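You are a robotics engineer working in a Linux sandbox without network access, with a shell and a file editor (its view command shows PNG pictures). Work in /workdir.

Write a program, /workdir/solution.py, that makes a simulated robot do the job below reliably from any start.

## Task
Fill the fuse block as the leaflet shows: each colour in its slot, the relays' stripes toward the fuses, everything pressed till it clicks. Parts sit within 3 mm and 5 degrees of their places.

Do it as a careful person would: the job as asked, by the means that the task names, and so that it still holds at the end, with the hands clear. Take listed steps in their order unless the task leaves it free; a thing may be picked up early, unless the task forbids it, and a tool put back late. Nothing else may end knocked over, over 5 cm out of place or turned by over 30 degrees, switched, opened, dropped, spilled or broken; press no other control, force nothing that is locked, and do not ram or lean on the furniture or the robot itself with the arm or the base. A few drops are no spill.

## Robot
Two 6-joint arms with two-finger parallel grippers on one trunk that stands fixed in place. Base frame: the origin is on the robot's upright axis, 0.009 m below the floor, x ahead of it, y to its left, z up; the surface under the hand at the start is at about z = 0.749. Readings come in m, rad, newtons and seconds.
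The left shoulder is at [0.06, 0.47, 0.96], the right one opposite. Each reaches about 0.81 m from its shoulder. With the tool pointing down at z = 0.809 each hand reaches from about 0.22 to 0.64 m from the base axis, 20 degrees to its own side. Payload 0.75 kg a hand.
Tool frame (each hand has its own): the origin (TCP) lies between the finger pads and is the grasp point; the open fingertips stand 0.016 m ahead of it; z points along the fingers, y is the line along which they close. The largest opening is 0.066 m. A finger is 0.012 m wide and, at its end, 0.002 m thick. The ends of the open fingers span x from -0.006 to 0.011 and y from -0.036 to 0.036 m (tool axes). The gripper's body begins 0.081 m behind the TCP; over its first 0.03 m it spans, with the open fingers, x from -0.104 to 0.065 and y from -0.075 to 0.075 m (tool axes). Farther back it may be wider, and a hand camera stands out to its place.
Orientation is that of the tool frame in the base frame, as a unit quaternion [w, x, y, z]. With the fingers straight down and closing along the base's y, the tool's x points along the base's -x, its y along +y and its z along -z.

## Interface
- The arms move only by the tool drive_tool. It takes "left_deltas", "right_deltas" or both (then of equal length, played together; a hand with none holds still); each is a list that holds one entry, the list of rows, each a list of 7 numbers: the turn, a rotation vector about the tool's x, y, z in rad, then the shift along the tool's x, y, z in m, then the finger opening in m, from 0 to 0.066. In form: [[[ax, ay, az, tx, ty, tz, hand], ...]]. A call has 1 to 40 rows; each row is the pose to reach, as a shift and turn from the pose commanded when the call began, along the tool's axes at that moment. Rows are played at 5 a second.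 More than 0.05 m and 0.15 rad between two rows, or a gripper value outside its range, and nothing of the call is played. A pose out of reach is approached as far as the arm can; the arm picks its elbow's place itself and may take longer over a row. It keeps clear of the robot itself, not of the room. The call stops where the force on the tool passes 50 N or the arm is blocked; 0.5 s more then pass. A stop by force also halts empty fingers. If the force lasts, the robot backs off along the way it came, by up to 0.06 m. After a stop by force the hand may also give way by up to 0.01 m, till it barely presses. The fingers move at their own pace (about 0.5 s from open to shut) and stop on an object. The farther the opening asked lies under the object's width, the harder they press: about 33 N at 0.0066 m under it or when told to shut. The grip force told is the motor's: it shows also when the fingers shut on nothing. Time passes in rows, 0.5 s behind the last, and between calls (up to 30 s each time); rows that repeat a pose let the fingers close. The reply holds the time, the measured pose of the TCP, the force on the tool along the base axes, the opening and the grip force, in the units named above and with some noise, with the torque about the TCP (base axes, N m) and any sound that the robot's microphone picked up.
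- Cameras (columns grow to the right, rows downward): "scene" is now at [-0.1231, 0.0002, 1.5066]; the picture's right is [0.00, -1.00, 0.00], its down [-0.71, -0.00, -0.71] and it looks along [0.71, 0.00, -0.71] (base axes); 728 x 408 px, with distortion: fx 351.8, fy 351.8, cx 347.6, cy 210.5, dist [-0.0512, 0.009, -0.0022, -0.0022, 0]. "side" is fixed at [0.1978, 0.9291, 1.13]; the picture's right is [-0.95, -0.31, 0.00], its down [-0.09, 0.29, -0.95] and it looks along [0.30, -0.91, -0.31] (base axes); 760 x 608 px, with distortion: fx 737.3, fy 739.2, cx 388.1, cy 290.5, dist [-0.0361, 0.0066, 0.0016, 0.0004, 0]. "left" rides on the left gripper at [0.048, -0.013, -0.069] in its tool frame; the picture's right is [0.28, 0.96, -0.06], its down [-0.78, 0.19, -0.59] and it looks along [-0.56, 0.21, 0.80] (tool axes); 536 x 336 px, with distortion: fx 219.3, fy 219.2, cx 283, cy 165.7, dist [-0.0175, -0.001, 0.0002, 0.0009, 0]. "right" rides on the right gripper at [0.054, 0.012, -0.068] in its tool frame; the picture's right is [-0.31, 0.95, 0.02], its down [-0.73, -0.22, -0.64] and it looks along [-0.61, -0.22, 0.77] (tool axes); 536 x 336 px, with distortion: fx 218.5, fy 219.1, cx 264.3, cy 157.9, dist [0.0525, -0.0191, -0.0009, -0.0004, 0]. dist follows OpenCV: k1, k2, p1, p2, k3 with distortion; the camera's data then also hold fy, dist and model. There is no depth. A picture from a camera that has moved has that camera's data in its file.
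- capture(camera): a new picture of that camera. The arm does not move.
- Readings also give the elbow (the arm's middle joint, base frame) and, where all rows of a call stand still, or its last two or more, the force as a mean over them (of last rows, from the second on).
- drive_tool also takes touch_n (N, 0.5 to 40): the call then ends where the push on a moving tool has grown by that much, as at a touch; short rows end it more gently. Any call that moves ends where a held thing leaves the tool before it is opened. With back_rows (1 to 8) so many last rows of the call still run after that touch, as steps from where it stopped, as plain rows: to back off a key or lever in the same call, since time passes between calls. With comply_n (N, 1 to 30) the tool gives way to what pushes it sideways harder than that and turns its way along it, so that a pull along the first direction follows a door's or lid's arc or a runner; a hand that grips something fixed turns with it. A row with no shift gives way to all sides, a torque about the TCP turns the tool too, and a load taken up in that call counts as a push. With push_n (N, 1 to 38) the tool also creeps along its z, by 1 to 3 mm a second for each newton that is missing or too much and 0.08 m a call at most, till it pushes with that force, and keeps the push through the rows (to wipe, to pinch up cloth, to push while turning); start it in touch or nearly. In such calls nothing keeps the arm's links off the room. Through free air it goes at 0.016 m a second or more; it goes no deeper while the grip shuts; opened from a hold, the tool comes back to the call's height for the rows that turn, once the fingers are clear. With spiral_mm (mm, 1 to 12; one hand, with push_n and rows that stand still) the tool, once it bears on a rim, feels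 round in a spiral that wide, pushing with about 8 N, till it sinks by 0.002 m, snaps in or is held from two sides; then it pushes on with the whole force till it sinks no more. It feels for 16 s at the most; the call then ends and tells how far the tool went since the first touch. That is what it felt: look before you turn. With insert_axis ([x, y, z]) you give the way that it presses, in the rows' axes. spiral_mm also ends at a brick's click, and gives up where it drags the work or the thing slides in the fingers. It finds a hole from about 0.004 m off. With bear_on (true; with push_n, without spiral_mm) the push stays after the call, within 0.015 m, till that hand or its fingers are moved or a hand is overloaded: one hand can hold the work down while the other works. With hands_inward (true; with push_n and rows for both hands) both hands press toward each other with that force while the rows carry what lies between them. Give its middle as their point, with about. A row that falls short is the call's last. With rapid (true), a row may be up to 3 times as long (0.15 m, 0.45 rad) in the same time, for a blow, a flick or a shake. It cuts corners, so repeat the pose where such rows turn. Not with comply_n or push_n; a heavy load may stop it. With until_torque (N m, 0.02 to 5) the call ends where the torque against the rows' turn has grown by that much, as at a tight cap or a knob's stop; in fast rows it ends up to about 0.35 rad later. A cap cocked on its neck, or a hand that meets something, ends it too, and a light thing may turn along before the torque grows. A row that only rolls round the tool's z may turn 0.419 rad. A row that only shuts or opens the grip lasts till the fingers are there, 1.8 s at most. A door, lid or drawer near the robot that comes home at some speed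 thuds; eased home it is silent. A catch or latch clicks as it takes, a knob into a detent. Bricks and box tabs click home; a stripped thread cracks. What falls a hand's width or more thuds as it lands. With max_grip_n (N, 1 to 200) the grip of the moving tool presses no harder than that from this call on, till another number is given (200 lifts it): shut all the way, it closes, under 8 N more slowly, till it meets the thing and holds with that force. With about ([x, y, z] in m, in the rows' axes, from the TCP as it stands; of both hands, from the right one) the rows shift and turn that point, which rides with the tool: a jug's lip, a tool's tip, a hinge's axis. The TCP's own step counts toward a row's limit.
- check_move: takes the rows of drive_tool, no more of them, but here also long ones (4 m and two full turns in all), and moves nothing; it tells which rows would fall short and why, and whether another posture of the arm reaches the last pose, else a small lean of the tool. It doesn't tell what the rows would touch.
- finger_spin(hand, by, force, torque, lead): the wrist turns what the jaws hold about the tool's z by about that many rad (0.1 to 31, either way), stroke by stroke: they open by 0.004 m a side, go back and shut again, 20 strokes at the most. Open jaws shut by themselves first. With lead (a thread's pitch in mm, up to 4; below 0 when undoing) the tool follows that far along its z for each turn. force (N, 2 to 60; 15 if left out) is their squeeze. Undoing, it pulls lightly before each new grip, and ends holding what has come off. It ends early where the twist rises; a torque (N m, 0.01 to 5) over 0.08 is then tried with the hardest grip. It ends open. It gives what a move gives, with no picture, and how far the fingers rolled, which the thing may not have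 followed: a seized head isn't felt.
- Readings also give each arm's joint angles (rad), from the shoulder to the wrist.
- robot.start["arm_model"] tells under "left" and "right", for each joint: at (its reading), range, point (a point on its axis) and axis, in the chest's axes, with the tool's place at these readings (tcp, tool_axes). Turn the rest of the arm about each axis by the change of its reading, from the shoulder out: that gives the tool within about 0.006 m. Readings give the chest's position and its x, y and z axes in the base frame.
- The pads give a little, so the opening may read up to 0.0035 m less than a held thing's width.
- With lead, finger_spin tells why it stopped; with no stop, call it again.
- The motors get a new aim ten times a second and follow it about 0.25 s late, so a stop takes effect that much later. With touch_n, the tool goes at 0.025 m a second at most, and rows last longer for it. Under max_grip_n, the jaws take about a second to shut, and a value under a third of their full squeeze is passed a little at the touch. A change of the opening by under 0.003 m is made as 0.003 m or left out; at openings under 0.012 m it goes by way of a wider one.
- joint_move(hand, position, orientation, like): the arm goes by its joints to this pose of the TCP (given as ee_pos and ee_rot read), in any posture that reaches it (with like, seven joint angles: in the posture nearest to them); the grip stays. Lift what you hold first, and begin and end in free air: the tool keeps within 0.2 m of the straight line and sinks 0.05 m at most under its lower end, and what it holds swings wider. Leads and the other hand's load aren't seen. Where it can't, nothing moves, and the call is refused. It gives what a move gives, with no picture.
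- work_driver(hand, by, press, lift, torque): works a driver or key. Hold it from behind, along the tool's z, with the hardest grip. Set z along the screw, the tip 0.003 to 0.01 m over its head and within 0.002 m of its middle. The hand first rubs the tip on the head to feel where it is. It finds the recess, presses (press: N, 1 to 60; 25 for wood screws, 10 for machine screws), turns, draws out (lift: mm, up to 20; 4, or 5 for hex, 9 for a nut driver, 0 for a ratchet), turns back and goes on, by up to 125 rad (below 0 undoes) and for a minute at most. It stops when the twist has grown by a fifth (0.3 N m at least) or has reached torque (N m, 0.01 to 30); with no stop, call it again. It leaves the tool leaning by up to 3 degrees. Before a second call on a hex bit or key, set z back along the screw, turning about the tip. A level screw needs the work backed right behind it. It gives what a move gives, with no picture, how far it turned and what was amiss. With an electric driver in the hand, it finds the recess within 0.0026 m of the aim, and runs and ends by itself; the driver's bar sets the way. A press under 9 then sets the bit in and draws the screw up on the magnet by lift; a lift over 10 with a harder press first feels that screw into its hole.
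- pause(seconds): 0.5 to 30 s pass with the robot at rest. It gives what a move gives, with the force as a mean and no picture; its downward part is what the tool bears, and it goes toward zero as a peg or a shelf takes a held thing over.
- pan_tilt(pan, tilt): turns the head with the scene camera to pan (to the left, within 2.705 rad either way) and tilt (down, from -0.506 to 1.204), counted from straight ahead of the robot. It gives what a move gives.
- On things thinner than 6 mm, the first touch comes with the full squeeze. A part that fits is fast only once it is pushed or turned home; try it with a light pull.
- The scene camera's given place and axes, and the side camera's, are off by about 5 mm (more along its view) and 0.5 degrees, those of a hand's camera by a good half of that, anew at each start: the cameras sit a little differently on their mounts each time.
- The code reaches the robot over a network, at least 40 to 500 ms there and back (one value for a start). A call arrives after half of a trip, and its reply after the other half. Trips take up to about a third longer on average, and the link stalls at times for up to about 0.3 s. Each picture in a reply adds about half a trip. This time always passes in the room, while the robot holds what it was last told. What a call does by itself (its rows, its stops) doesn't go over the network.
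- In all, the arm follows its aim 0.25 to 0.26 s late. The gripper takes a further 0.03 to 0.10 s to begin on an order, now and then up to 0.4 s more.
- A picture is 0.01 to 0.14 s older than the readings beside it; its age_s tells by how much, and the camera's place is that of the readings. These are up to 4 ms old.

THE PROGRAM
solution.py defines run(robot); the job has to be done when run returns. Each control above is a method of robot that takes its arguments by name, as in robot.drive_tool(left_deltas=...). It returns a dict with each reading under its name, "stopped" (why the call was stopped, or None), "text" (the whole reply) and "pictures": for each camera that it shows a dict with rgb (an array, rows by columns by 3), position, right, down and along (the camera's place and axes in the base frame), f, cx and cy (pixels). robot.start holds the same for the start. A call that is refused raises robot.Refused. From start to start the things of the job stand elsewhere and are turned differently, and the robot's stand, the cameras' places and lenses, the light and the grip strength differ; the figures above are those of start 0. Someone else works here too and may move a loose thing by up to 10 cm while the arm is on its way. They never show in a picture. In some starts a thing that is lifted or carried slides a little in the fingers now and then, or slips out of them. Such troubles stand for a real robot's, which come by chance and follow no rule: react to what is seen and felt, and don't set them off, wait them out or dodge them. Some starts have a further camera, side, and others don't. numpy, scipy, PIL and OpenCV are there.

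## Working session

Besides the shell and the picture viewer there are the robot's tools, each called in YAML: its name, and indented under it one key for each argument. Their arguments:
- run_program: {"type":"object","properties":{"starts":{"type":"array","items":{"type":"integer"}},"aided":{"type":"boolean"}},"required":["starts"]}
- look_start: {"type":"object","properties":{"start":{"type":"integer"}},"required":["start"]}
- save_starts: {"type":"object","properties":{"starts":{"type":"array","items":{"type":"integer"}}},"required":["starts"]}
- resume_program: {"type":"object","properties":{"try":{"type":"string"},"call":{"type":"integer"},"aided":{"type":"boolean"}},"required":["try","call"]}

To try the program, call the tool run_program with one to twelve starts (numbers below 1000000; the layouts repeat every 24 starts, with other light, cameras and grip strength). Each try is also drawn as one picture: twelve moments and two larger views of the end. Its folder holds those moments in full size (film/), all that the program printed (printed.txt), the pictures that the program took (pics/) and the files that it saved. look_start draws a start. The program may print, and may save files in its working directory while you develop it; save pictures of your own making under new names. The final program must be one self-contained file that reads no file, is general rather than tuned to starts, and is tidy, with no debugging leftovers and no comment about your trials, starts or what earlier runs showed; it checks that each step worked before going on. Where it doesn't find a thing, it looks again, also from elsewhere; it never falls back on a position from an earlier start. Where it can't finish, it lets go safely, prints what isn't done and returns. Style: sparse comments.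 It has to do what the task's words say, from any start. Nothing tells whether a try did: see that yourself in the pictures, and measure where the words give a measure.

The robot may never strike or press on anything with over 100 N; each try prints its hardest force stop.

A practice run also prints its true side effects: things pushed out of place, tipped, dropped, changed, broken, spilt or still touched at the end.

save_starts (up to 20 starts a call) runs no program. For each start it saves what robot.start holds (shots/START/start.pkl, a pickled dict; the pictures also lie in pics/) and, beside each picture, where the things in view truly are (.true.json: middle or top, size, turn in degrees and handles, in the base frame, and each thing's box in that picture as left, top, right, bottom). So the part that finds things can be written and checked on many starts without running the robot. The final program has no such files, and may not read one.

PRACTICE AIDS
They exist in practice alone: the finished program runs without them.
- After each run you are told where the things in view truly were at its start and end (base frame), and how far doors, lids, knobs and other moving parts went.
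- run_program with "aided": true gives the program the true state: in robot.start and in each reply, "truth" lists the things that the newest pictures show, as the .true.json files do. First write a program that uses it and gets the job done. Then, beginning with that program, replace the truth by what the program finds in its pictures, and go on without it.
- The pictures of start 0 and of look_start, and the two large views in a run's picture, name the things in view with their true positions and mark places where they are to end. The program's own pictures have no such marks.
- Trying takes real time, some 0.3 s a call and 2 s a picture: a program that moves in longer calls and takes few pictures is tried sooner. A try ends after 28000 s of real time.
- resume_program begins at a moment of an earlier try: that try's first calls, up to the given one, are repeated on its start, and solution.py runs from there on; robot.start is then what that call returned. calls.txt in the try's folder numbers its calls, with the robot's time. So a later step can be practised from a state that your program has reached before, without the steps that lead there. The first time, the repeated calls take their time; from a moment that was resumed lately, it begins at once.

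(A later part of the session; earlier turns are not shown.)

```bash
cd /workdir && ls && wc -l src/* && cat mk.sh && cat src/dbg.py && cat runs/021_start2/notes.txt | head -60
```

```text
__pycache__
cache
e1.py
e2.py
e3.py
e4.py
e5.py
e6.py
e7.py
e8.py
ed.py
fv.py
lib.py
lib0.py
mk.sh
mont.py
o1.txt
obs.pkl
obs2.pkl
old
pics
runs
shots
sm.py
solution.py
src
st.py
start0
state0.py
t1.py
t10.py
t11.py
t12.py
t13.py
t14.py
t15.py
t16.py
t17.py
t18.py
t19.py
t2.py
t20.py
t21.py
t22.py
t23.py
t24.py
t25.py
t26.py
t27.py
t28.py
t29.py
t3.py
t30.py
t31.py
t32.py
t33.py
t34.py
t4.py
t5.py
t6.py
t7.py
t8.py
t9.py
tv.py
v
x1.py
x2.py
xh.py
   212 src/10_geometry.py
   154 src/15_shapes.py
   266 src/20_arm.py
   123 src/30_block.py
   294 src/40_rig.py
    28 src/50_trays.py
   268 src/55_parts.py
    49 src/58_leaflet.py
   193 src/60_plan.py
   223 src/70_hold.py
   273 src/80_job.py
    76 src/dbg.py
  2159 total
#!/bin/bash
# usage: mk.sh LIMIT [run call]
cd /workdir; cat src/[1-9]*.py src/dbg.py > solution.py
echo "LIMIT=${1:-999}; RESUME=$([ -n "$2" ] && echo "('$2',$3)" || echo None)" >> solution.py; python3 -m py_compile solution.py


import pickle, time, traceback
np.set_printoptions(precision=4, suppress=True, linewidth=170)
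LOG = []
class Spy:
    def __init__(s, robot):
        s.r = robot; s.start = robot.start; s.Refused = robot.Refused; s.truth = robot.start.get('truth'); s.n = 0; s.last=dict(robot.start); SPY[0] = s
    def __getattr__(s, name):
        def f(**kw):
            r = getattr(s.r, name)(**kw); s.n += 1
            s.truth = r.get('truth', s.truth); s.last.update(r)
            odd = [l for l in r['text'].split('\n') if not l.startswith(('time_s', 'left_', 'right_', 'chest', 'head', 'taken')) and 'joints allow' not in l]
            if odd: note('   #', name, odd)
            return r
        return f
def near(robot, p):
    t = min(robot.truth, key=lambda t: norm(np.array(t['centre']) - p) + (t['name']=='fuse block'))
    return t
def mm(v): return (np.asarray(v) * 1e3).round(1)
NOTES = []
SPY = [None]
def note(*a):
    s = SPY[0]
    line = (f"{s.n} {s.last['time_s']} " if s else '') + ' '.join(str(x) for x in a)
    if s: open('notes.txt', 'a').write(line + '\n')
    else: print(line)
import io
class Pk(pickle.Pickler):
    def persistent_id(s, o):
        if isinstance(o, type) and globals().get(o.__name__) is o and o.__module__ == Pk.__module__: return 'g:' + o.__name__
        if type(o).__name__ in ('Spy', 'Fake'): return 'robot'
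        if type(o).__name__ == 'Kind': return 'k:' + o.name
    def reducer_override(s, o):
        if isinstance(o, View): return object.__new__, (View,), {k: v for k, v in o.__dict__.items() if k not in ('lab', 'edges', 'tints', 'hsv')}
        return NotImplemented
class Un(pickle.Unpickler):
    def persistent_load(s, p): return SPY[0] if p == 'robot' else globals()[p[2:]] if p[0] == 'g' else globals()[p[2:].upper()]
import gzip
def save(o, path):
    with gzip.open(path, 'wb', 1) as f: Pk(f).dump(o)
def load(path): return Un(gzip.open(path, 'rb')).load()

FILM = []; T0 = time.time()
def describe(p): return f"{COLOURS[p.colour]}-{p.kind.name}({p.T[0,3]:.2f},{p.T[1,3]:.2f},t{np.arccos(np.clip(p.T[2,2],-1,1))/DEG:.0f},w{p.worth:.2f})"
def draw(a,shape,v,T,f=lambda u:u,col=(255,0,255)):
    u,n,w=outline(shape,v,T)
    for p in f(u[w>.1]): cv2.circle(a,tuple(np.round(np.clip(p,-999,999)*8).astype(int).tolist()),6,col,-1,cv2.LINE_AA,3)
def crop(v,p,fits=(),size=160,half=.032,text=''):
    u=v.project(p); k=size/2/(v.f[0]*half/max(.02,v.depth(p)))
    a=cv2.warpAffine(v.rgb,np.c_[np.eye(2)*k,size/2-u*k],(size,size),flags=cv2.INTER_CUBIC)
    for sh,T in fits: draw(a,sh,v,T,lambda x:(x-u)*k+size/2)
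    cv2.putText(a,text,(2,12),0,.42,(0,0,0),3);cv2.putText(a,text,(2,12),0,.42,(255,255,255),1); return a
def film(view, kind, T):
    v = copy.copy(view); v.paints = None; v.arm = v.arm and v.arm.name
    v.rgb = cv2.imencode('.jpg', v.rgb, [cv2.IMWRITE_JPEG_QUALITY, 96, cv2.IMWRITE_JPEG_SAMPLING_FACTOR, cv2.IMWRITE_JPEG_SAMPLING_FACTOR_444])[1]; v.hidden = cv2.imencode('.png', v.hidden)[1]
    FILM.append((v, kind, T)); return f'f{len(FILM)-1}'
CHECK = {}
def checkpoint(job, seat):
    note('==== seat', seat, SOCKETS[seat].name, COLOURS[job.colours[seat]], 'cpu', round(time.process_time()), 'wall', round(time.time() - T0), 'rss', __import__('resource').getrusage(0).ru_maxrss // 1024)
    f = io.BytesIO(); Pk(f).dump(job); CHECK[SPY[0].n] = f.getvalue()
    if len(CHECK) > LIMIT or SPY[0].last['time_s'] - SPY[0].start['time_s'] > 1900: raise KeyboardInterrupt
def run(robot):
    robot = Spy(robot)
    try:
        if RESUME:
            job = Un(io.BytesIO(load(f'/workdir/runs/{RESUME[0]}/check.pkl')[RESUME[1]])).load(); robot.n = RESUME[1]
            for a in job.rig.arms: a.hold = None
            if not hasattr(job, 'order'): job.order = [5, 0, 1, 2, 3, 4] + list(range(6, 18)); job.searches = collections.Counter()
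        else:
            job = Job(robot); job.set_up()
        job.fill(); checkpoint(job, 0); job.check(); job.rig.use(None)
    except KeyboardInterrupt: pass
    except Exception: print(traceback.format_exc())
    finally: save(FILM, 'film.pkl'); save(CHECK, 'check.pkl')
    print('seated', len(job.rig.seated), 'steps', len(CHECK))
80 127.4 ==== seat 5 can white cpu 2 wall 127 rss 129
80 127.4  plan 0.6 0 white-can(0.25,-0.40,t90,w0.86)
86 136.5  inspect right 3 white-can(0.25,-0.40,t90,w0.86) -> white-can(0.25,-0.40,t90,w0.87) [ 0.9 -0.1  2.8] 0.07 0 f0 f1 f2
86 136.5  take 0.5 tilt 45 47 lean 0  [-0.   0.   1.6] 30.0 43.0
88 143.3   hover 0.91 [-0.2 -0.6 -0.1] f3
89 144.8     settle [-0.4  0.9  1.5]
90 146.6     settle [-1.  -0.5 -0.8]
91 147.7   shut -1.6 [ 0.1 -0.5  1.   1.4 -3.2  1.5]
93 149.7   held 0.86 [-0.5 -0.7  0.7] [0.  0.1 0. ] f4
95 153.5   held 0.81 [ 0.2  0.2 -0.3] [-0.1 -0.2 -0.1] f5
95 153.5   block 19 0.1 [-0.  -0.1 -0.   0.4]
97 156.0   held 0.77 [-0.4 -0.2  0.7] [0. 0. 0.] f6
97 156.0   block 20 0.2 [-0.  -0.1 -0.   0.7]
98 158.1     settle [-0.1  0.7  1. ]
99 159.1     settle [-0.2  0.8  0.6]
100 160.2     settle [-0.5  0.8  0. ]
101 162.2   height -4.7 [-1.1 -0.6] False
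102 163.3   press 12 7.0 [-2.7, -3.1, 15.0] False
103 164.9   TWIST 7 -0.2
104 165.9    # drive_tool ['heard: snap']
104 165.9   press 20 -1.3 [-3.4, -1.1, 22.2] True
107 169.9 SEATED 5
107 169.9 ==== seat 0 relay black cpu 6 wall 189 rss 189
```

```bash
cd /workdir && cat src/80_job.py
```

```text
# ---------------------------------------------------------------- the job

STEPS, SEARCHES = 10, 3
SWEEP = np.array([(0.58, 0.17), (0.44, 0.17), (0.32, 0.08), (0.3, 0.28), (0.32, 0.46), (0.45, 0.33), (0.48, 0.47),
                  (0.57, 0.33), (0.66, 0.46), (0.69, 0.3), (0.64, 0.06)])


class Job:
    def __init__(self, robot):
        self.rig = Rig(robot)
        self.order, self.colours = list(range(len(SEATS))), None
        self.searches = collections.Counter()

    def set_up(self):
        rig, views = self.rig, []
        rig.locate_block()
        for arm in rig.arms:
            rig.calibrate(arm)
            views += self.sweep(arm, SWEEP * [1, -arm.side])
        overview = rig.overview()
        rig.see_block(overview)
        for view in views:
            view.T = rig.camera(view)
        rig.fit_leaflet(views + [overview])
        rig.trays = find_trays(rig, overview, views)
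        self.colours = read_leaflet(rig)
        note("colours", self.colours)
        self.add_parts(views + [overview], collections.Counter(SOCKETS))
        far = [norm(place - rig.nearest_arm(place).shoulder) for place in apply(rig.block(), SEATS)]
        # The leaflet's steps go row by row; within a row, the awkward seats come first.
        self.order.sort(key=lambda seat: (-SEATS[seat, 1], SOCKETS[seat] is not CAN, SOCKETS[seat] is CAP, -far[seat]))

    def open_seats(self):
        return [seat for seat in self.order if seat not in self.rig.seated]

    def suits(self, part, seat):
        return part.kind is SOCKETS[seat] and part.colour == self.colours[seat]

    def sweep(self, arm, spots, slant=0.0):
        rig, views = self.rig, []
        for spot in spots:
            side = UP + slant * rot_z(np.random.uniform(0, 2 * np.pi))[0]
            view = rig.look_at(arm, np.r_[spot, rig.table + 0.055], 0.2 - 0.05 * slant, side)
            if view:
                rig.see_block(view)
                views.append(view)
        return views

    def add_parts(self, views, wanted, colours=range(EDGY + 1), centre=0, radius=np.inf):
        """Looks in these views for so many more parts of each kind."""
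        rig = self.rig
        for view in views:
            if view.paints is None:
                find_paints(rig, view)
        spots = [(0, WHITE, point) for shape, T in rig.trays if shape is TRAYS[1] for point in apply(T, POCKETS)]
        spots += spot_paints(rig, views)
        if len(wanted) == 1:
            spots += [(0, WHITE, point) for point in pale_places(rig)]
        spots = [(strength, colour, point) for strength, colour, point in spots if colour in colours
                 and norm((point - centre)[:2]) < radius and norm(point - rig.nearest_arm(point).shoulder) < REACH]
        rig.parts = find_parts(rig, views, spots, wanted + collections.Counter(part.kind for part in rig.parts if part.worth > SURE))
        note("stock", *(describe(part) for part in rig.parts if norm((part.T[:3, 3] - centre)[:2]) < radius))

    def look_for(self, kind, colour, views, **where):
        """Checks the big things in an overview, then looks for one part in it and in these views."""
        rig = self.rig
        overview = rig.overview()
        if rig.see_block(overview) < 7:
            rig.search_block(overview, rig.state[:2], 0.12, rig.state[3] + np.arange(-36, 37, 3) * DEG)
        rig.trays = [next((old for old in rig.trays if unmoved(old[1], T)), (shape, T)) for shape, T in find_trays(rig, overview, views)]
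        colours = (BLACK, WHITE) if colour >= BLACK else (RED, ORANGE, YELLOW) if colour <= YELLOW else (colour,)
        self.add_parts(views + [overview], collections.Counter({kind: 1 if where else 2}), (*colours, EDGY), **where)

    def inspect(self, arm, part):
        """Measures a part from close by and returns it anew; if it is gone, looks around for it."""
        rig, point = self.rig, part.T[:3, 3]
        q, sight = rig.viewpoints(arm, point + UP * 0.004, 0.15)
        if len(q) < 20:
            q, sight = map(np.concatenate, zip((q, sight), rig.viewpoints(arm, point + UP * 0.004, 0.22, 0.4)))
        axis = unit(part.T[:3, 2 if abs(part.T[2, 2]) < 0.7 else 1] * [1, 1, 0]) * 0.8
        views, stale, found = [], 0.3 * np.random.rand(len(q)) * bool(part.failed), None
        for wish in (0, -axis, axis, np.cross(axis, UP), np.cross(UP, axis))[:len(q)]:
            i = np.argmin(norm(sight - unit(UP + wish)) + 0.12 * abs(q - arm.q).max(1) + stale)
            stale += 2 * ramp(norm(sight - sight[i]), 0.5, 0)
            views.append(rig.look(arm, q[i]))
            find_paints(rig, views[-1])
            if len(views) >= min(3, len(q)):
                shown = [view.around(point) for view in views]
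                kinds = [kind for kind in KINDS if kind is part.kind or part.worth < 0.85 and part.colour in kind.colours]
                fits = [fit_part(rig, kind, shown, point, known=part.T) for kind in kinds]
                found = max(filter(None, fits), key=lambda fit: fit.worth, default=None)
                if not found or found.worth > 0.65 and found.margin > 0.025 and found.plain:
                    break
        note(" inspect", arm.name, len(views), describe(part), "->", found and describe(found), found and mm(found.T[:3, 3] - point),
             found and round(found.margin, 2), found and round(getattr(found, "hue", 0)), *[film(view, (found or part).kind, (found or part).T) for view in views])
        rig.parts.remove(part)
        if found and max(found.worth, found.share - 0.2) > 0.55:
            found.checked, found.failed = True, part.failed
            rig.parts = [other for other in rig.parts if not found.overlaps(other)] + [found]
            if found.worth > 0.65:
                return found
        if views:
            before = list(rig.parts)
            self.add_parts(views, collections.Counter({part.kind: 1}), centre=point, radius=0.06)
            if rig.parts == sorted(before, key=lambda part: -part.worth) and found in rig.parts:
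                return found
            if part.worth > 0.7 and all(other in before or other.worth < SURE for other in rig.parts):
                ring = point[:2] + 0.07 * rot_z(np.arange(5) * 0.4 * np.pi)[:, :2, 0]
                self.look_for(part.kind, part.colour, views + self.sweep(arm, ring), centre=point, radius=0.16)
        return None

    def search(self, seat):
        """Looks again for a part that is missing: first at finds that are too many, then everywhere."""
        rig, kind = self.rig, SOCKETS[seat]
        spare = [part for part in rig.parts if not part.checked and set(part.kind.colours) & set(kind.colours)
                 and sum(self.suits(part, other) for other in self.open_seats())
                 < sum((other.kind, other.colour) == (part.kind, part.colour) for other in rig.parts)]
        for part in sorted(spare, key=lambda part: part.worth):
            if part in rig.parts:
                found = self.inspect(rig.nearest_arm(part.T[:3, 3]), part)
                if found and self.suits(found, seat):
                    return
        self.searches[seat] += 1
        views = [view for arm in rig.arms for view in
                 self.sweep(arm, SWEEP * [1, -arm.side] + np.random.uniform(-0.05, 0.05, SWEEP.shape), 0.6 * (self.searches[seat] % 2))]
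        self.look_for(kind, self.colours[seat], views)

    def sort_fuses(self):
        """Settles doubtful colours by how many of each are still wanted."""
        fuses = [part for part in self.rig.parts if part.kind is FUSE and part.worth > 0.6]
        colours = [self.colours[seat] for seat in self.open_seats() if SOCKETS[seat] is FUSE]
        misses = abs(np.subtract.outer([fuse.hue for fuse in fuses], PART_HUES[colours]))
        for i, j in zip(*linear_sum_assignment(np.minimum(misses, 30) ** 2)):
            if misses[i, j] < 17:
                fuses[i].colour = colours[j]

    def choose(self, seat):
        """The part for a seat, or None; the seats that take the same sort get their share."""
        self.sort_fuses()
        seats = self.open_seats()
        parts = [part for part in self.rig.parts if self.suits(part, seat)]
        if not parts:
            return None, None
        rivals = [other for other in seats[seats.index(seat):] if self.suits(parts[0], other)]
        parts = sorted(parts, key=lambda part: -part.worth)
        sure = sum(part.worth > 0.7 for part in parts)
        routes = [Route(self.rig, other, seats[seats.index(seat):seats.index(other)]) for other in rivals[:max(1, sure)]]
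        costs = np.array([[route.start(part).cost for part in parts] for route in routes])
        fair = np.minimum(costs, 2 * HOPELESS) + [HOPELESS * ramp(part.worth, 0.7, 0.5) for part in parts]
        fair[0] *= 1.1
        best = linear_sum_assignment(fair)[1][0]
        best = best if np.isfinite(costs[0, best]) else fair[0].argmin()
        note(" plan", *costs[0].round(1), best, describe(parts[best]))
        return parts[best], routes[0]

    def offset(self, part, seat):
        """Where a part is against its place in a seat, if it stands in that the right way round; else None."""
        home = self.rig.block() @ homes_of(seat)[0]
        miss = part.T[:3, 3] - home[:3, 3]
        stands = self.suits(part, seat) and part.kind.agree(part.T, home) and norm(miss[:2]) < 0.005
        return miss if stands and miss[2] < part.kind.travel - 0.003 else None

    def finish_seat(self, part, seat, clicked):
        """Makes sure that a part which stands in its seat is home."""
        rig, home = self.rig, homes_of(seat)[0]
        try:
            clicked = clicked or tamp(rig, seat)
        finally:
            if not clicked:
                part.T = shifted(rig.block() @ home, UP * 0.003)
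                rig.parts.append(part)
        if not clicked:
            part = self.inspect(rig.nearest_arm(part.T[:3, 3]), part)
            miss = part and self.offset(part, seat)
            note("  SILENT", miss)
            if miss is None or miss[2] > 0.002:
                return
            rig.parts.remove(part)
        rig.seated[seat] = part.kind, home
        note("SEATED", seat)

    def move(self, route, part, seat_allowed):
        """Takes a part to the route's seat or to a better place on the table."""
        take = route.start(part)
        if np.isinf(take.cost):
            raise Trouble("there is no way to grip the part")
        hold = Hold(self.rig, part, take)
        part.failed.append(take.grip)
        note(" take", round(take.cost, 1), "tilt", round(np.arccos(-(part.T @ take.approach)[2, 2]) / DEG), round(np.arccos(-take.grip[2, 2]) / DEG),
             "lean", round(norm(gap(take.grip, take.approach)[3:]) / DEG), "askew" * take.askew, mm(apply(take.grip, PAD_MIDDLE)), mm(take.width), mm(take.opening))
        try:
            hold.pick()
            home, place = route.destination(hold, seat_allowed)
            if home is not None:
                return self.finish_seat(part, route.seat, hold.insert(home))
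        except Trouble as trouble:
            if not take.arm.hold:
                raise
            note("TROUBLE", trouble)
            place = route.destination(hold, False)[1]
        hold.set_down(part.T if place is None else place)

    def clear_away(self, part):
        seat = min(self.order, key=lambda seat: (SOCKETS[seat] is not part.kind, not self.suits(part, seat), seat in self.rig.seated))
        note("CLEAR", describe(part))
        part = self.inspect(self.rig.nearest_arm(part.T[:3, 3]), part)
        if part and part.kind is SOCKETS[seat]:
            self.move(Route(self.rig, seat), part, False)

    def advance(self, seat):
        """Brings a part into a seat, or one step nearer to it."""
        rig = self.rig
        for part in rig.parts:
            x, y, z = apply(inv(rig.block()), part.T[:3, 3]) - SEATS[seat]
            if z > 0 and np.hypot(x, y) < 0.045:
                if not self.suits(part, seat):
                    return self.clear_away(part)
                route = Route(rig, seat)
                break
        else:
            part, route = self.choose(seat)
        if not part or part.checked and np.isinf(route.start(part).cost) and not route.hindrance(part):
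            return self.search(seat)
        take = route.start(part)
        part = self.inspect(take.arm if np.isfinite(take.cost) else rig.nearest_arm(part.T[:3, 3]), part)
        self.sort_fuses()
        if not part or not self.suits(part, seat):
            return
        if self.offset(part, seat) is not None and not part.failed:
            rig.parts.remove(part)
            part.failed.append(np.eye(4))
            return self.finish_seat(part, seat, False)
        hindrance = route.start(part).cost > AWKWARD and route.hindrance(part)
        if hindrance and len(hindrance.failed) < 2:
            return self.clear_away(hindrance)
        self.move(route, part, True)

    def let_go(self):
        """Puts back whatever is still in a hand."""
        for arm in self.rig.arms:
            for _ in range(2):
                with contextlib.suppress(Trouble):
                    if arm.hold:
                        arm.hold.set_down(arm.hold.part.T)
            if arm.hold:
                arm.hold.leave(arm.hold.part.T)
                arm.jaws(OPEN)

    def fill(self):
        self.searches.clear()
        for seat in self.open_seats():
            for _ in range(STEPS):
                if seat in self.rig.seated or self.searches[seat] > SEARCHES:
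                    break
                checkpoint(self, seat)
                try:
                    self.advance(seat)
                except (Trouble, self.rig.robot.Refused) as trouble:
                    note("TROUBLE", trouble)
                    self.let_go()

    def check(self):
        """Looks over the filled seats; presses down what stands proud and reopens a seat that has lost its part."""
        rig, views = self.rig, []
        for x, side in itertools.product((-0.09, 0, 0.09), (0.2, 0.9)):
            point = apply(rig.block(), [x, 0, 0.02])
            views.append(rig.look_at(rig.nearest_arm(point), point, 0.15, UP - side * rig.block()[:3, 1]))
        views = [view for view in views if view]
        for view in views:
            rig.see_block(view)
        note("final", *[film(view, FUSE, rig.block() @ homes_of(8)[0]) for view in views])
```

```bash
cd /workdir && cat src/70_hold.py
```

```text
# ---------------------------------------------------------------- handling a part

STEADY, SLIPPED = [0.0005, 0.0005, 0.0005, 0.003, 0.003, 0.003], [0.002, 0.0006, 0.002, 0.005, 0.02, 0.005]
PUSHES = 12, 20, 27, 33, 38, 43


class Hold:
    """A part in a hand; T is its pose in the tool frame."""

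    def __init__(self, rig, part, take):
        self.rig, self.part, self.kind, self.take = rig, part, part.kind, take
        self.arm, self.T = take.arm, inv(take.grip)
        self.thinnest = 2 * self.kind.half.min() - 0.004 if take.askew else take.width - 0.005

    def pose(self):
        return self.arm.tool() @ self.T

    def pick(self):
        rig, arm, part, take = self.rig, self.arm, self.part, self.take
        rig.use(arm)
        arm.grip = take.opening
        rig.go(arm, arm.posture(shifted(part.T @ take.approach, UP * 0.034)))
        view = rig.snap(arm)
        near, wide = (refine(self.kind.shape, [view], part.T, [0.002, 0.002, 0.0007] + [0.003] * 3, boxes=rig.fixtures(),
                             reaches=reaches, play=0.0003) for reaches in ((3, 2, 2), (7, 4, 3, 2)))
        T, share = wide if wide[1] > near[1] + 0.12 else near
        note("  hover", round(share, 2), mm(T[:3, 3] - part.T[:3, 3]), film(view, self.kind, T))
        if share < 0.3:
            raise Trouble("the part is not where it was seen")
        grasp = T @ take.approach
        arm.settle(shifted(grasp, UP * 0.018), 0.0012, 3)
        arm.settle(grasp, 0.0015, 2, 0.006, 0.001)
        arm.jaws(0.0)
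        note("  shut", mm(arm.width - take.width), mm(gap(arm.tool(), grasp)))
        square = not take.askew and norm(gap(take.grip, take.approach)[3:]) < 0.1
        if not self.thinnest < arm.width < take.width + (0.003 if square else 0.011):
            arm.jaws(take.opening)
            arm.rise(0.04)
            raise Trouble("the grip missed")
        self.T = pose(p=(apply(inv(arm.tool()) @ grasp, PAD_MIDDLE) - PAD_MIDDLE) * [1, 0, 1]) @ self.T
        rig.parts.remove(part)
        arm.hold = self
        arm.rise(0.045)
        self.feel()
        if not take.askew:
            self.examine(check_stripe=True)

    def leave(self, T):
        """Notes the part as loose again, at about this pose."""
        self.part.T, self.part.checked, self.part.failed, self.arm.hold = T, False, [], None
        self.rig.parts.append(self.part)

    def feel(self):
        """Checks that the part is still in the fingers."""
        rig, arm = self.rig, self.arm
        if arm.width < self.thinnest or "left the" in arm.reply["text"]:
            arm.jaws(0.0)
            if arm.width < 0.004:
                falls = shifted(self.pose(), -np.outer(np.arange(0, 0.5, 0.002), UP))
                room = rig.clearance((falls[:, None, :3, 3], np.array([self.kind.half[2]])), rig.fixtures())
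                self.leave(falls[np.argmax(room < 0.003)])
                raise Trouble("the part slipped out")
            if arm.width < self.thinnest:
                self.thinnest = 0.004
                raise Trouble("the part has turned in the fingers")

    def carry(self, T):
        """Takes the part to a pose in free air."""
        self.rig.use(self.arm)
        try:
            self.rig.go(self.arm, self.arm.posture(T @ inv(self.T)))
        finally:
            self.feel()

    def examine(self, check_stripe=False):
        """Measures how the part sits in the fingers; returns the view."""
        kind, view = self.kind, self.rig.snap(self.arm)
        views = [view.placed(self.arm.eye())]
        T, share = refine(kind.shape, views, self.T, STEADY, reaches=(5, 4, 3, 2), play=0.0002)
        if share < 0.6:
            slides = pose(p=PAD_MIDDLE) @ pose(rot_y(np.arange(-40, 41, 2.5) * DEG)) @ pose(p=-PAD_MIDDLE) @ self.T
            shifts = grid(np.arange(-8, 9), [0], np.arange(-8, 9)) * MM
            scores = rate(kind.shape, views, slides, shifts) - 8 * norm(shifts) - abs(np.linspace(-0.2, 0.2, len(slides)))[:, None]
            i, j = divmod(scores.argmax(), len(shifts))
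            slid, better = refine(kind.shape, views, shifted(slides[i], shifts[j]), SLIPPED, play=0.0002)
            note("    wide", round(share, 2), round(better, 2), mm(gap(self.T, slid)))
            if better > share + 0.15:
                T, share = slid, better
        if check_stripe and kind is RELAY and share > 0.5:
            turned = T @ pose(rot_z(np.arange(4) * np.pi / 2))
            stripes = [Part(kind, U, share, views, ()).stripe for U in turned]
            stripes[0] < max(stripes) and note("    stripes", np.round(stripes, 2))
            T = turned[np.argmax(stripes)] if max(stripes) > 0.3 and stripes[0] < -0.3 else T
        note("  held", round(share, 2), mm(T[:3, 3] - self.T[:3, 3]), (turn_of(T[:3, :3] @ self.T[:3, :3].T) / DEG).round(1), film(views[0], kind, T))
        self.T = T
        return view

    def release(self, play):
        arm = self.arm
        arm.jaws(min(OPEN, max(arm.width + 0.001, self.take.width) + play))
        arm.hold = None
        arm.rise(0.045)

    def set_down(self, place):
        arm = self.arm
        self.carry(shifted(place, UP * 0.03))
        arm.settle(shifted(place, UP * 0.006) @ inv(self.T), 0.002, 2)
        arm.line(shifted(place, -UP * 0.001) @ inv(self.T), 0.003)
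        self.feel()
        note("  down", mm(self.pose()[:3, 3] - place[:3, 3]))
        self.leave(place)
        self.release(0.012)

    def height(self):
        """How far the part's body stands above the block."""
        return apply(self.pose(), -UP * self.kind.half[2])[2] - self.rig.state[2]

    def over(self, home, height):
        """The tool's pose that has the blades' tips over their slots."""
        goal, tips = shifted(self.rig.block() @ home, UP * height), UP * self.kind.shape.corners[:, 2].min()
        T = goal @ inv(self.T)
        for _ in range(3):
            T = self.arm.lean_to_reach(T[None])[0][0]
            T = shifted(T, apply(goal, tips) - apply(T @ self.T, tips))
        return T

    def sight(self):
        """Measures the part and the block in one picture; False if the block is not where it should be."""
        view = self.examine()
        self.rig.unsettle_block(0.001)
        before = self.rig.state[:4].copy()
        count = self.rig.see_block(view, [apply(self.pose(), self.kind.shape.corners)])
        note("  block", count, round(self.rig.surprise, 1), mm(self.rig.state[:4] - before))
        return count > 0

    def started(self):
        note("  height", mm(self.height() - self.kind.travel), mm(apply(inv(self.rig.block() @ self.home) @ self.pose(), UP * self.kind.shape.corners[:, 2].min())[:2]), self.arm.clicked)
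        return self.arm.clicked or self.height() < self.kind.travel - 0.003

    def feed(self, home):
        """Lowers the part into its socket, feeling about for it if need be; True once it has gone in a little."""
        arm, travel = self.arm, self.kind.travel
        arm.settle(self.over(home, travel + 0.0035), 0.0007, 3)
        arm.line(self.over(home, travel - 0.006), 0.002)
        for radius in (0.0015, 0.003, 0.0045):
            if self.started():
                return True
            a = np.linspace(0, 4 * np.pi, 20)
            circle = np.c_[np.cos(a), np.sin(a), 0 * a] * radius * np.minimum(1, 1.5 * np.sin(a / 4))[:, None]
            arm.follow(arm.posture(shifted(self.over(home, travel - 0.006), circle)), 1)
        return self.started()

    def press(self):
        """Pushes the part home, turning it to and fro while its blades bind."""
        arm = self.arm
        first, step, count, free = (1, 7 * DEG, 3, 0.0035) if self.kind is CAN else (3, 2.5 * DEG, 1, 0.005)
        arm.bear_down(PUSHES[:first])
        tool, axis = arm.tool(), pose(p=self.pose()[:3, 3])
        for angle in grid(range(1, count + 1), (step, -step)).prod(1):
            if arm.clicked or self.height() < free:
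                break
            arm.line(axis @ pose(rot_z(angle)) @ inv(axis) @ tool, 0.008, push=PUSHES[first - 1] * 0.7)
            note("  TWIST", round(angle / DEG), mm(self.height()))
        arm.bear_down(PUSHES[first:-1])
        arm.relax()

    def insert(self, home):
        """Puts the part into its socket, so far that it stands by itself, and lets go; True if it clicked."""
        rig, arm, travel = self.rig, self.arm, self.kind.travel
        self.home = home
        for _ in range(2):
            self.carry(shifted(rig.block() @ home, UP * (travel + 0.036)))
            if not self.sight():
                rig.relocate_block(arm)
                self.carry(shifted(rig.block() @ home, UP * (travel + 0.036)))
            arm.line(self.over(home, travel + 0.009))
            self.feel()
            self.sight()
            arm.clicked = False
            if self.feed(home):
                self.press()
                if not arm.clicked:
                    self.feel()
                    self.examine()
                if arm.clicked or self.started() and self.pose()[2, 2] > np.cos(12 * DEG):
                    self.release(SEAT_GAP[0])
                    return arm.clicked
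            note("  FAILED", film(rig.snap(arm), self.kind, self.pose()))
            arm.rise(0.03)
            rig.unsettle_block(0.003)
        raise Trouble("the part would not go in")


def tamp(rig, seat):
    """Presses on the top of the part in a seat with the shut fingertips; True if it clicks."""
    kind, options = SOCKETS[seat], []
    tips = np.outer(np.interp(TOOL_TURNS[:, 2, 0], (-0.05, 0.05), FINGER[0, 2:0:-1]), [1, 0, 0]) + UP * FINGER[0, 0]
    top = apply(rig.block(), SEATS[seat] + UP * 2 * kind.half[2])
    poses = pose(TOOL_TURNS, top) @ pose(p=-tips)
    for arm in rig.arms:
        cost = effort(rig, arm, shifted(poses, UP * 0.004), np.zeros(len(poses)), rig.obstacles(), 0, SEAT_GAP, True)[0]
        cost += 6 * poses[:, 2, 2] + 0.3 * abs(arm.solve(poses) - arm.q).max(1)
        options.append((cost.min(), arm, inv(rig.block()) @ poses[cost.argmin()]))
    cost, arm, touch = min(options, key=lambda option: option[0])
    if np.isinf(cost):
        return False
    rig.use(arm)
    arm.grip = OPEN / 2
    rig.go(arm, arm.posture(shifted(rig.block() @ touch, UP * (kind.travel + 0.02))))
    rig.unsettle_block(0.002)
    view = rig.snap(arm)
    count = rig.see_block(view)
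    note("  TAMP", count, film(view, kind, rig.block() @ homes_of(seat)[0]))
    arm.grip, arm.clicked = 0.0, False
    arm.settle(shifted(rig.block() @ touch, UP * (kind.travel + 0.002)), 0.001, 3)
    arm.line(rig.block() @ touch, 0.003)
    arm.bear_down(PUSHES[1:])
    note("  TAMPED", arm.clicked, mm(arm.tool()[:3, 3] - (rig.block() @ touch)[:3, 3]), film(rig.snap(arm), kind, rig.block() @ homes_of(seat)[0]))
    arm.relax()
    arm.rise(0.03)
    return arm.clicked
```

```bash
cd /workdir && cat src/10_geometry.py src/15_shapes.py
```

```text
"""Fills the fuse block as its leaflet shows."""
import collections
import contextlib
import copy
import functools
import itertools

import cv2
import numpy as np
from numpy.linalg import inv
from PIL import Image, ImageDraw, ImageFont
from scipy import ndimage
from scipy.optimize import least_squares, linear_sum_assignment
from scipy.spatial import ConvexHull
from scipy.spatial.transform import Rotation

UP = np.array([0., 0., 1.])
DEG = np.pi / 180
MM = 0.001
AREA = np.array([[0.18, -0.66], [0.84, 0.66]])


# ---------------------------------------------------------------- geometry

def spin(axis, angle):
    i, j = (axis + 1) % 3, (axis + 2) % 3
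    R = np.zeros(np.shape(angle) + (3, 3))
    R[..., axis, axis] = 1
    R[..., i, i] = R[..., j, j] = np.cos(angle)
    R[..., j, i], R[..., i, j] = np.sin(angle), -np.sin(angle)
    return R


rot_x, rot_y, rot_z = (functools.partial(spin, axis) for axis in range(3))


def rot(vector):
    return cv2.Rodrigues(np.array(vector, float))[0]


def turn_of(R):
    return Rotation.from_matrix(R).as_rotvec()


def pose(R=np.eye(3), p=(0, 0, 0)):
    T = np.zeros(np.broadcast_shapes(np.shape(R)[:-2], np.shape(p)[:-1]) + (4, 4))
    T[..., :3, :3], T[..., :3, 3], T[..., 3, 3] = R, p, 1
    return T


def nudge(x):
    return pose(rot(x[3:6]), x[:3])


def gap(A, B):
    """The nudge that takes pose A to pose B."""
    D = inv(A) @ B
    return np.r_[D[:3, 3], turn_of(D[:3, :3])]


def shifted(T, by):
    return pose(T[..., :3, :3], T[..., :3, 3] + by)


def apply(T, points):
    offset = T[..., :3, 3] if np.ndim(points) == 1 else T[..., None, :3, 3]
    return np.asarray(points) @ T[..., :3, :3].swapaxes(-1, -2) + offset


def norm(v):
    return np.linalg.norm(v, axis=-1)


def unit(v):
    return v / (norm(v)[..., None] + 1e-12)


def wrap(a):
    return (a + np.pi) % (2 * np.pi) - np.pi


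def heading(v):
    return np.arctan2(v[..., 1], v[..., 0])


def ramp(x, low, high):
    return np.clip((x - low) / (high - low), 0, 1)


def grid(*axes):
    return np.stack(np.meshgrid(*axes, indexing="ij"), -1).reshape(-1, len(axes))


def box(centre, half):
    return grid((-1, 1), (-1, 1), (-1, 1)) * half + centre


def jacobian(f, n, step=1e-5):
    f0 = f(np.zeros(n))
    return f0, np.stack([(f(e) - f0) / step for e in np.eye(n) * step], -1)


class View:
    """A picture with its camera's lens and pose."""
    _rays = {}

    def __init__(self, picture):
        self.rgb = np.ascontiguousarray(picture["rgb"])
        self.size = self.rgb.shape[:2]
        self.f = np.array([picture["f"], picture.get("fy", picture["f"])])
        self.c = np.array([picture["cx"], picture["cy"]]) - 0.5
        self.dist = np.array(picture.get("dist", np.zeros(5)), float)
        u, _, v = np.linalg.svd(np.array([picture["right"], picture["down"], picture["along"]]).T)
        self.given = pose(u @ v, picture["position"])
        self.T = self.given
        self.hidden = np.zeros(self.size, np.uint8)
        self.grey, self.paints = np.full(3, 128.), None

    def project(self, points, T=None):
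        T = self.T if T is None else T
        c = (np.asarray(points) - T[:3, 3]) @ T[:3, :3]
        z = np.maximum(c[..., 2], 2e-3)
        x, y = c[..., 0] / z, c[..., 1] / z
        k1, k2, p1, p2 = self.dist[:4]
        r = np.minimum(x * x + y * y, 3.5)
        xs, ys = np.clip(x, -2, 2), np.clip(y, -2, 2)
        g = 1 + k1 * r + k2 * r * r
        return np.stack([x * g + 2 * p1 * xs * ys + p2 * (r + 2 * xs * xs),
                         y * g + p1 * (r + 2 * ys * ys) + 2 * p2 * xs * ys], -1) * self.f + self.c

    def ray(self, pixels):
        """Directions in the camera's axes."""
        n = (np.asarray(pixels, float) - self.c) / self.f
        n = cv2.undistortPointsIter(n.reshape(-1, 1, 2), np.eye(3), self.dist, None, None,
                                    (3, 20, 1e-8)).reshape(n.shape)
        return np.concatenate([n, np.ones(n.shape[:-1] + (1,))], -1)

    def fine_rays(self):
        key = (*self.f, *self.c)
        if key not in self._rays:
            v, u = (np.mgrid[:2 * self.size[0], :2 * self.size[1]] - 0.5) / 2
            self._rays[key] = self.ray(np.stack([u, v], -1)).astype(np.float32)
        return self._rays[key]

    def at_height(self, pixels, z):
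        d = self.ray(pixels) @ self.T[:3, :3].T
        return self.T[:3, 3] + d * ((z - self.T[2, 3]) / d[..., 2:])

    def cover(self, mask, points, T=None, value=1):
        """Paints the outline of a convex body."""
        T = self.T if T is None else T
        if ((points - T[:3, 3]) @ T[:3, 2]).max() > 0.005:
            hull = cv2.convexHull(np.clip(self.project(points, T), -3e4, 3e4).astype(np.float32))
            cv2.fillConvexPoly(mask, np.round(hull * 8).astype(np.int32), value, shift=3)

    def shows(self, pixels):
        return sample(self.hidden, pixels, 1, cv2.INTER_NEAREST) == 0

    def depth(self, points):
        return (points - self.T[:3, 3]) @ self.T[:3, 2]

    def placed(self, T):
        view = copy.copy(self)
        view.T = T
        return view

    def around(self, point, half=0.05):
        """The part of the picture round a point."""
        reach = 1.3 * half * self.f[0] / max(self.depth(point), 0.04)
        (u0, v0), (u1, v1) = np.clip(np.clip(self.project(point), 0, self.size[::-1]) + [[-reach], [reach]], 0, None).astype(int)
        view = copy.copy(self)
        view.rgb, view.hidden, view.paints = (image[v0:v1, u0:u1].copy() for image in (self.rgb, self.hidden, self.paints))
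        view.size, view.c = view.rgb.shape[:2], self.c - [u0, v0]
        for name in ("hsv", "lab", "edges"):
            vars(view).pop(name, None)
        return view

    def hsv(self):
        """Hue (degrees), saturation and brightness, all against the block's grey."""
        balanced = cv2.GaussianBlur(self.rgb.astype(np.float32), (0, 0), 0.7) / self.grey
        return cv2.cvtColor(np.minimum(balanced, 255 / self.grey.max()).astype(np.float32), cv2.COLOR_RGB2HSV)

    def lab(self):
        soft = cv2.GaussianBlur(self.rgb.astype(np.float32) / 255, (0, 0), 0.6)
        return cv2.cvtColor(soft, cv2.COLOR_RGB2Lab)

    def edges(self):
        """How near each pixel is to an edge, for each of eight directions."""
        gx, gy = (cv2.Sobel(self.lab, cv2.CV_32F, *d, scale=1 / 8) for d in ((1, 0), (0, 1)))
        angles = np.arange(8, dtype=np.float32) * np.pi / 8
        slopes = [norm(gx * np.cos(a) + gy * np.sin(a)) for a in angles]
        maps = []
        for i, (a, s) in enumerate(zip(angles, slopes)):
            near = [cv2.warpAffine(s, np.float32([[1, 0, k * np.cos(a)], [0, 1, k * np.sin(a)]]), self.size[::-1])
                    for k in (-1, 1, -3, 3)]
            crest = (s >= near[0]) & (s >= near[1]) & (s > 2 * slopes[i - 4]) & (self.hidden == 0)
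            strength = ramp(s - np.minimum(near[2], near[3]), 0.7, 3) * crest
            maps.append(np.minimum(1, 3.8 * cv2.GaussianBlur(strength, (0, 0), 1.5)))
        return (np.where(self.hidden, 0.3, maps) * 255).astype(np.uint8)


def sample(image, pixels, outside=None, mode=cv2.INTER_LINEAR):
    pixels = np.asarray(pixels, np.float32)
    flat = pixels.reshape(-1, 2)
    n = len(flat)
    rows = np.pad(flat, ((0, -n % 256), (0, 0))).reshape(-1, 256, 2)
    border = cv2.BORDER_REPLICATE if outside is None else cv2.BORDER_CONSTANT
    out = cv2.remap(image, rows, None, mode, borderMode=border, borderValue=outside or 0)
    return out.reshape((-1,) + image.shape[2:])[:n].reshape(pixels.shape[:-1] + image.shape[2:])


# ---------------------------------------------------------------- fitting shapes to pictures

class Shape:
    """Convex solids, as points along their edges; the first solid may hide the others."""

    def __init__(self, solids, spacing):
        self.solids = solids
        self.corners = np.concatenate(solids)
        self.planes = np.unique(ConvexHull(solids[0]).equations.round(6), axis=0)
        rows = []
        for k, corners in enumerate(solids):
            hull = ConvexHull(corners)
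            for f, g in ((f, g) for f, others in enumerate(hull.neighbors) for g in others if f < g):
                normals = hull.equations[[f, g], :3]
                if normals[0] @ normals[1] < 0.9999:
                    a, b = corners[np.intersect1d(hull.simplices[f], hull.simplices[g])]
                    n = round(norm(b - a) / spacing)
                    rows += [(a + (b - a) * (i + 0.5) / n, unit(b - a), normals, k) for i in range(n)]
        self.points, self.along, self.normals, self.solid = (np.array(column) for column in zip(*rows))
        self.sharp = (self.normals[:, 0] * self.normals[:, 1]).sum(1) < 0.8

    def weights(self, eye):
        """How well each edge point shows from these places in the shape's frame."""
        sight = unit(eye[..., None, :] - self.points)
        facing = np.einsum("...ni,nji->...nj", sight, self.normals)
        least = facing.min(-1)
        weight = np.where(least <= 0, facing.max(-1) > 0, 0.4 * self.sharp * ramp(least, 0.15, 0.4) * (self.solid == 0))
        rest = self.solid > 0
        speed = sight[..., rest, :] @ self.planes[:, :3].T + 1e-12
        time = -(self.points[rest] @ self.planes[:, :3].T + self.planes[:, 3] - 0.0003) / speed
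        enter, leave = np.where(speed < 0, time, 0).max(-1, initial=0), np.where(speed > 0, time, 9).min(-1, initial=9)
        weight[..., rest] *= enter > leave
        return weight

    def boxes(self, T):
        return [(T @ pose(p=(s.max(0) + s.min(0)) / 2), np.ptp(s, axis=0) / 2) for s in self.solids]


def slab(x, y, z):
    """A box from its limits in millimetres; a single number stands for limits to both sides."""
    return grid(*((-a, a) if np.isscalar(a) else a for a in (x, y, z))) * MM


def drum(radius, z, sides=24):
    a, z = grid(np.arange(sides) * 2 * np.pi / sides, z).T
    return np.c_[radius * np.cos(a), radius * np.sin(a), z] * MM


def in_sight(points, eye, boxes):
    clear = np.ones(np.broadcast_shapes(np.shape(points), np.shape(eye))[:-1], bool)
    for T, half in boxes:
        a = (points - T[:3, 3]) @ T[:3, :3]
        d = (eye - points) @ T[:3, :3] + 1e-12
        near, far = (-np.sign(d) * half - a) / d, (np.sign(d) * half - a) / d
        clear &= np.maximum(near.max(-1), 0.002 / norm(d)) > np.minimum(far.min(-1), 1)
    return clear


def outline(shape, view, T):
    """The edge points' pixels, normals and weights in a picture."""
    pixels = view.project(apply(T, shape.points))
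    along = view.project(apply(T, shape.points + shape.along * MM)) - pixels
    length = norm(along) * view.depth(T[..., None, :3, 3]) / view.f[0] / MM
    return pixels, unit(along[..., ::-1] * [1, -1]), shape.weights(apply(inv(T), view.T[:3, 3])) * np.clip(length, 0, 1)


def rate(shape, views, poses, shifts=np.zeros((1, 3))):
    """How much of the outline lies near edges, for each pose and each small shift of it."""
    total = 0
    for view in views:
        pixels, normals, weight = outline(shape, view, poses)
        keep = np.arange(len(poses))[:, None], np.argsort(-weight, 1)[:, :max(1, (weight > 0.2).sum(1).max())]
        pixels, normals, weight = pixels[keep].astype(np.float32), normals[keep], weight[keep].astype(np.float32)
        centre = poses[:, None, :3, 3]
        moves = (view.project(centre + shifts) - view.project(centre) + 0.5).astype(np.float32)
        h, w = view.size
        u, v = (np.clip(pixels[:, None, :, i] + moves[:, :, None, i], 0, n - 1).astype(np.int32) for i, n in enumerate((w, h)))
        layer = np.round(heading(normals) * 8 / np.pi).astype(np.int32) % 8
        near = view.edges.ravel()[(layer[:, None] * h + v) * w + u]
        total = total + (near @ weight[..., None])[..., 0] / (weight.sum(1, keepdims=True) + 1)
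    return total / 255 / len(views)


def find_edges(view, pixels, normals, reach):
    """How far along its normal each point's edge lies, and how clear it is."""
    steps = np.arange(-reach - 3, reach + 3.1, 0.5)
    across = pixels[:, None] + normals[:, None] * steps[:, None]
    aside = normals[:, None, ::-1] * [1, -1]
    colour = sample(view.lab, np.array([across - aside, across, across + aside])).mean(0)
    slope = norm(colour[:, 2:] - colour[:, :-2])
    left, s, right = slope[:, 4:-6], slope[:, 5:-5], slope[:, 6:-4]
    height = (s - np.minimum(slope[:, :-10], slope[:, 10:])) * (s >= left) * (s >= right)
    steps = steps[6:-6]
    best = np.arange(len(pixels)), (np.sqrt(np.clip(height, 0, 12)) * np.exp(-0.7 * (steps / reach) ** 2)).argmax(1)
    between = (right - left)[best] / np.maximum((2 * s - left - right)[best], 1e-3) / 4
    return steps[best[1]] + np.clip(between, -0.25, 0.25), ramp(height[best], 0.6, 2.5)


def refine(shape, views, T, spread, prior=None, boxes=(), reaches=(4, 3, 2, 2), play=0.0007):
    """Pulls a pose onto the edges in the pictures; returns it with the share of its outline that was found."""
    prior = T if prior is None else prior
    slips = np.zeros((len(views), 2))
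    scales = np.array([v.f[0] / max(v.depth(T[:3, 3]), 0.02) for v in views])
    stiffness = np.r_[spread, np.repeat(play * scales, 2)] ** -2.0
    clear = [in_sight(apply(T, shape.points), v.T[:3, 3], boxes) for v in views]
    for reach in reaches:
        A = np.diag(stiffness)
        b = stiffness * np.r_[prior[:3, 3] - T[:3, 3], turn_of(prior[:3, :3] @ T[:3, :3].T), -slips.ravel()]
        found, total = 0, 3
        for k, view in enumerate(views):
            pixels, normals, weight = outline(shape, view, T)
            use = (weight > 0.1) & clear[k] & view.shows(pixels)
            if not use.any():
                continue
            normals, weight, points = normals[use], weight[use], apply(T, shape.points[use])
            miss, strength = find_edges(view, pixels[use] + slips[k], normals, reach)
            c = (points - view.T[:3, 3]) @ view.T[:3, :3]
            pull = np.c_[normals, -(normals * c[:, :2]).sum(1) / c[:, 2]] @ view.T[:3, :3].T * view.f[0] / c[:, 2:]
            J = np.zeros((len(points), len(b)))
            J[:, :6], J[:, 6 + 2 * k:8 + 2 * k] = np.c_[pull, np.cross(points - T[:3, 3], pull)], normals
            trust = weight * strength / (1 + (miss / (0.35 * reach)) ** 2) / 0.5 ** 2
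            A, b = A + J.T * trust @ J, b + J.T @ (trust * miss)
            found, total = found + weight * strength @ np.exp(-0.5 * miss ** 2), total + weight.sum()
        x = np.linalg.solve(A, b)
        T, slips = pose(rot(x[3:6]) @ T[:3, :3], T[:3, 3] + x[:3]), slips + x[6:].reshape(-1, 2)
    return T, found / total


def find_pattern(image, pattern, turns):
    """Where and at which turn a pattern correlates best with an image: score, pixel, turn."""
    n = int(norm(np.array(pattern.shape))) | 1
    image = cv2.copyMakeBorder(image, *[n // 2] * 4, cv2.BORDER_CONSTANT)
    centre = (np.array(pattern.shape[::-1]) - 1) / 2
    results = []
    for turn in turns:
        R = rot_z(turn)[:2, :2]
        turned = cv2.warpAffine(pattern, np.c_[R, n // 2 - R @ centre], (n, n))
        _, score, _, pixel = cv2.minMaxLoc(cv2.matchTemplate(image, turned, cv2.TM_CCORR))
        results.append((score, pixel, turn))
    return max(results)


def ground_points(z, step):
    xs, ys = (np.arange(a, b, step) for a, b in AREA.T)
    return grid([z], ys, xs)[:, ::-1].reshape(len(ys), len(xs), 3)


def ground_plan(view, image, z, step):
    """An image of a view, redrawn on a level over the work area, and where that is seen."""
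    points = ground_points(z, step)
    pixels = view.project(points)
    return sample(image, pixels), view.shows(pixels) & (view.depth(points) > 0.02)
```

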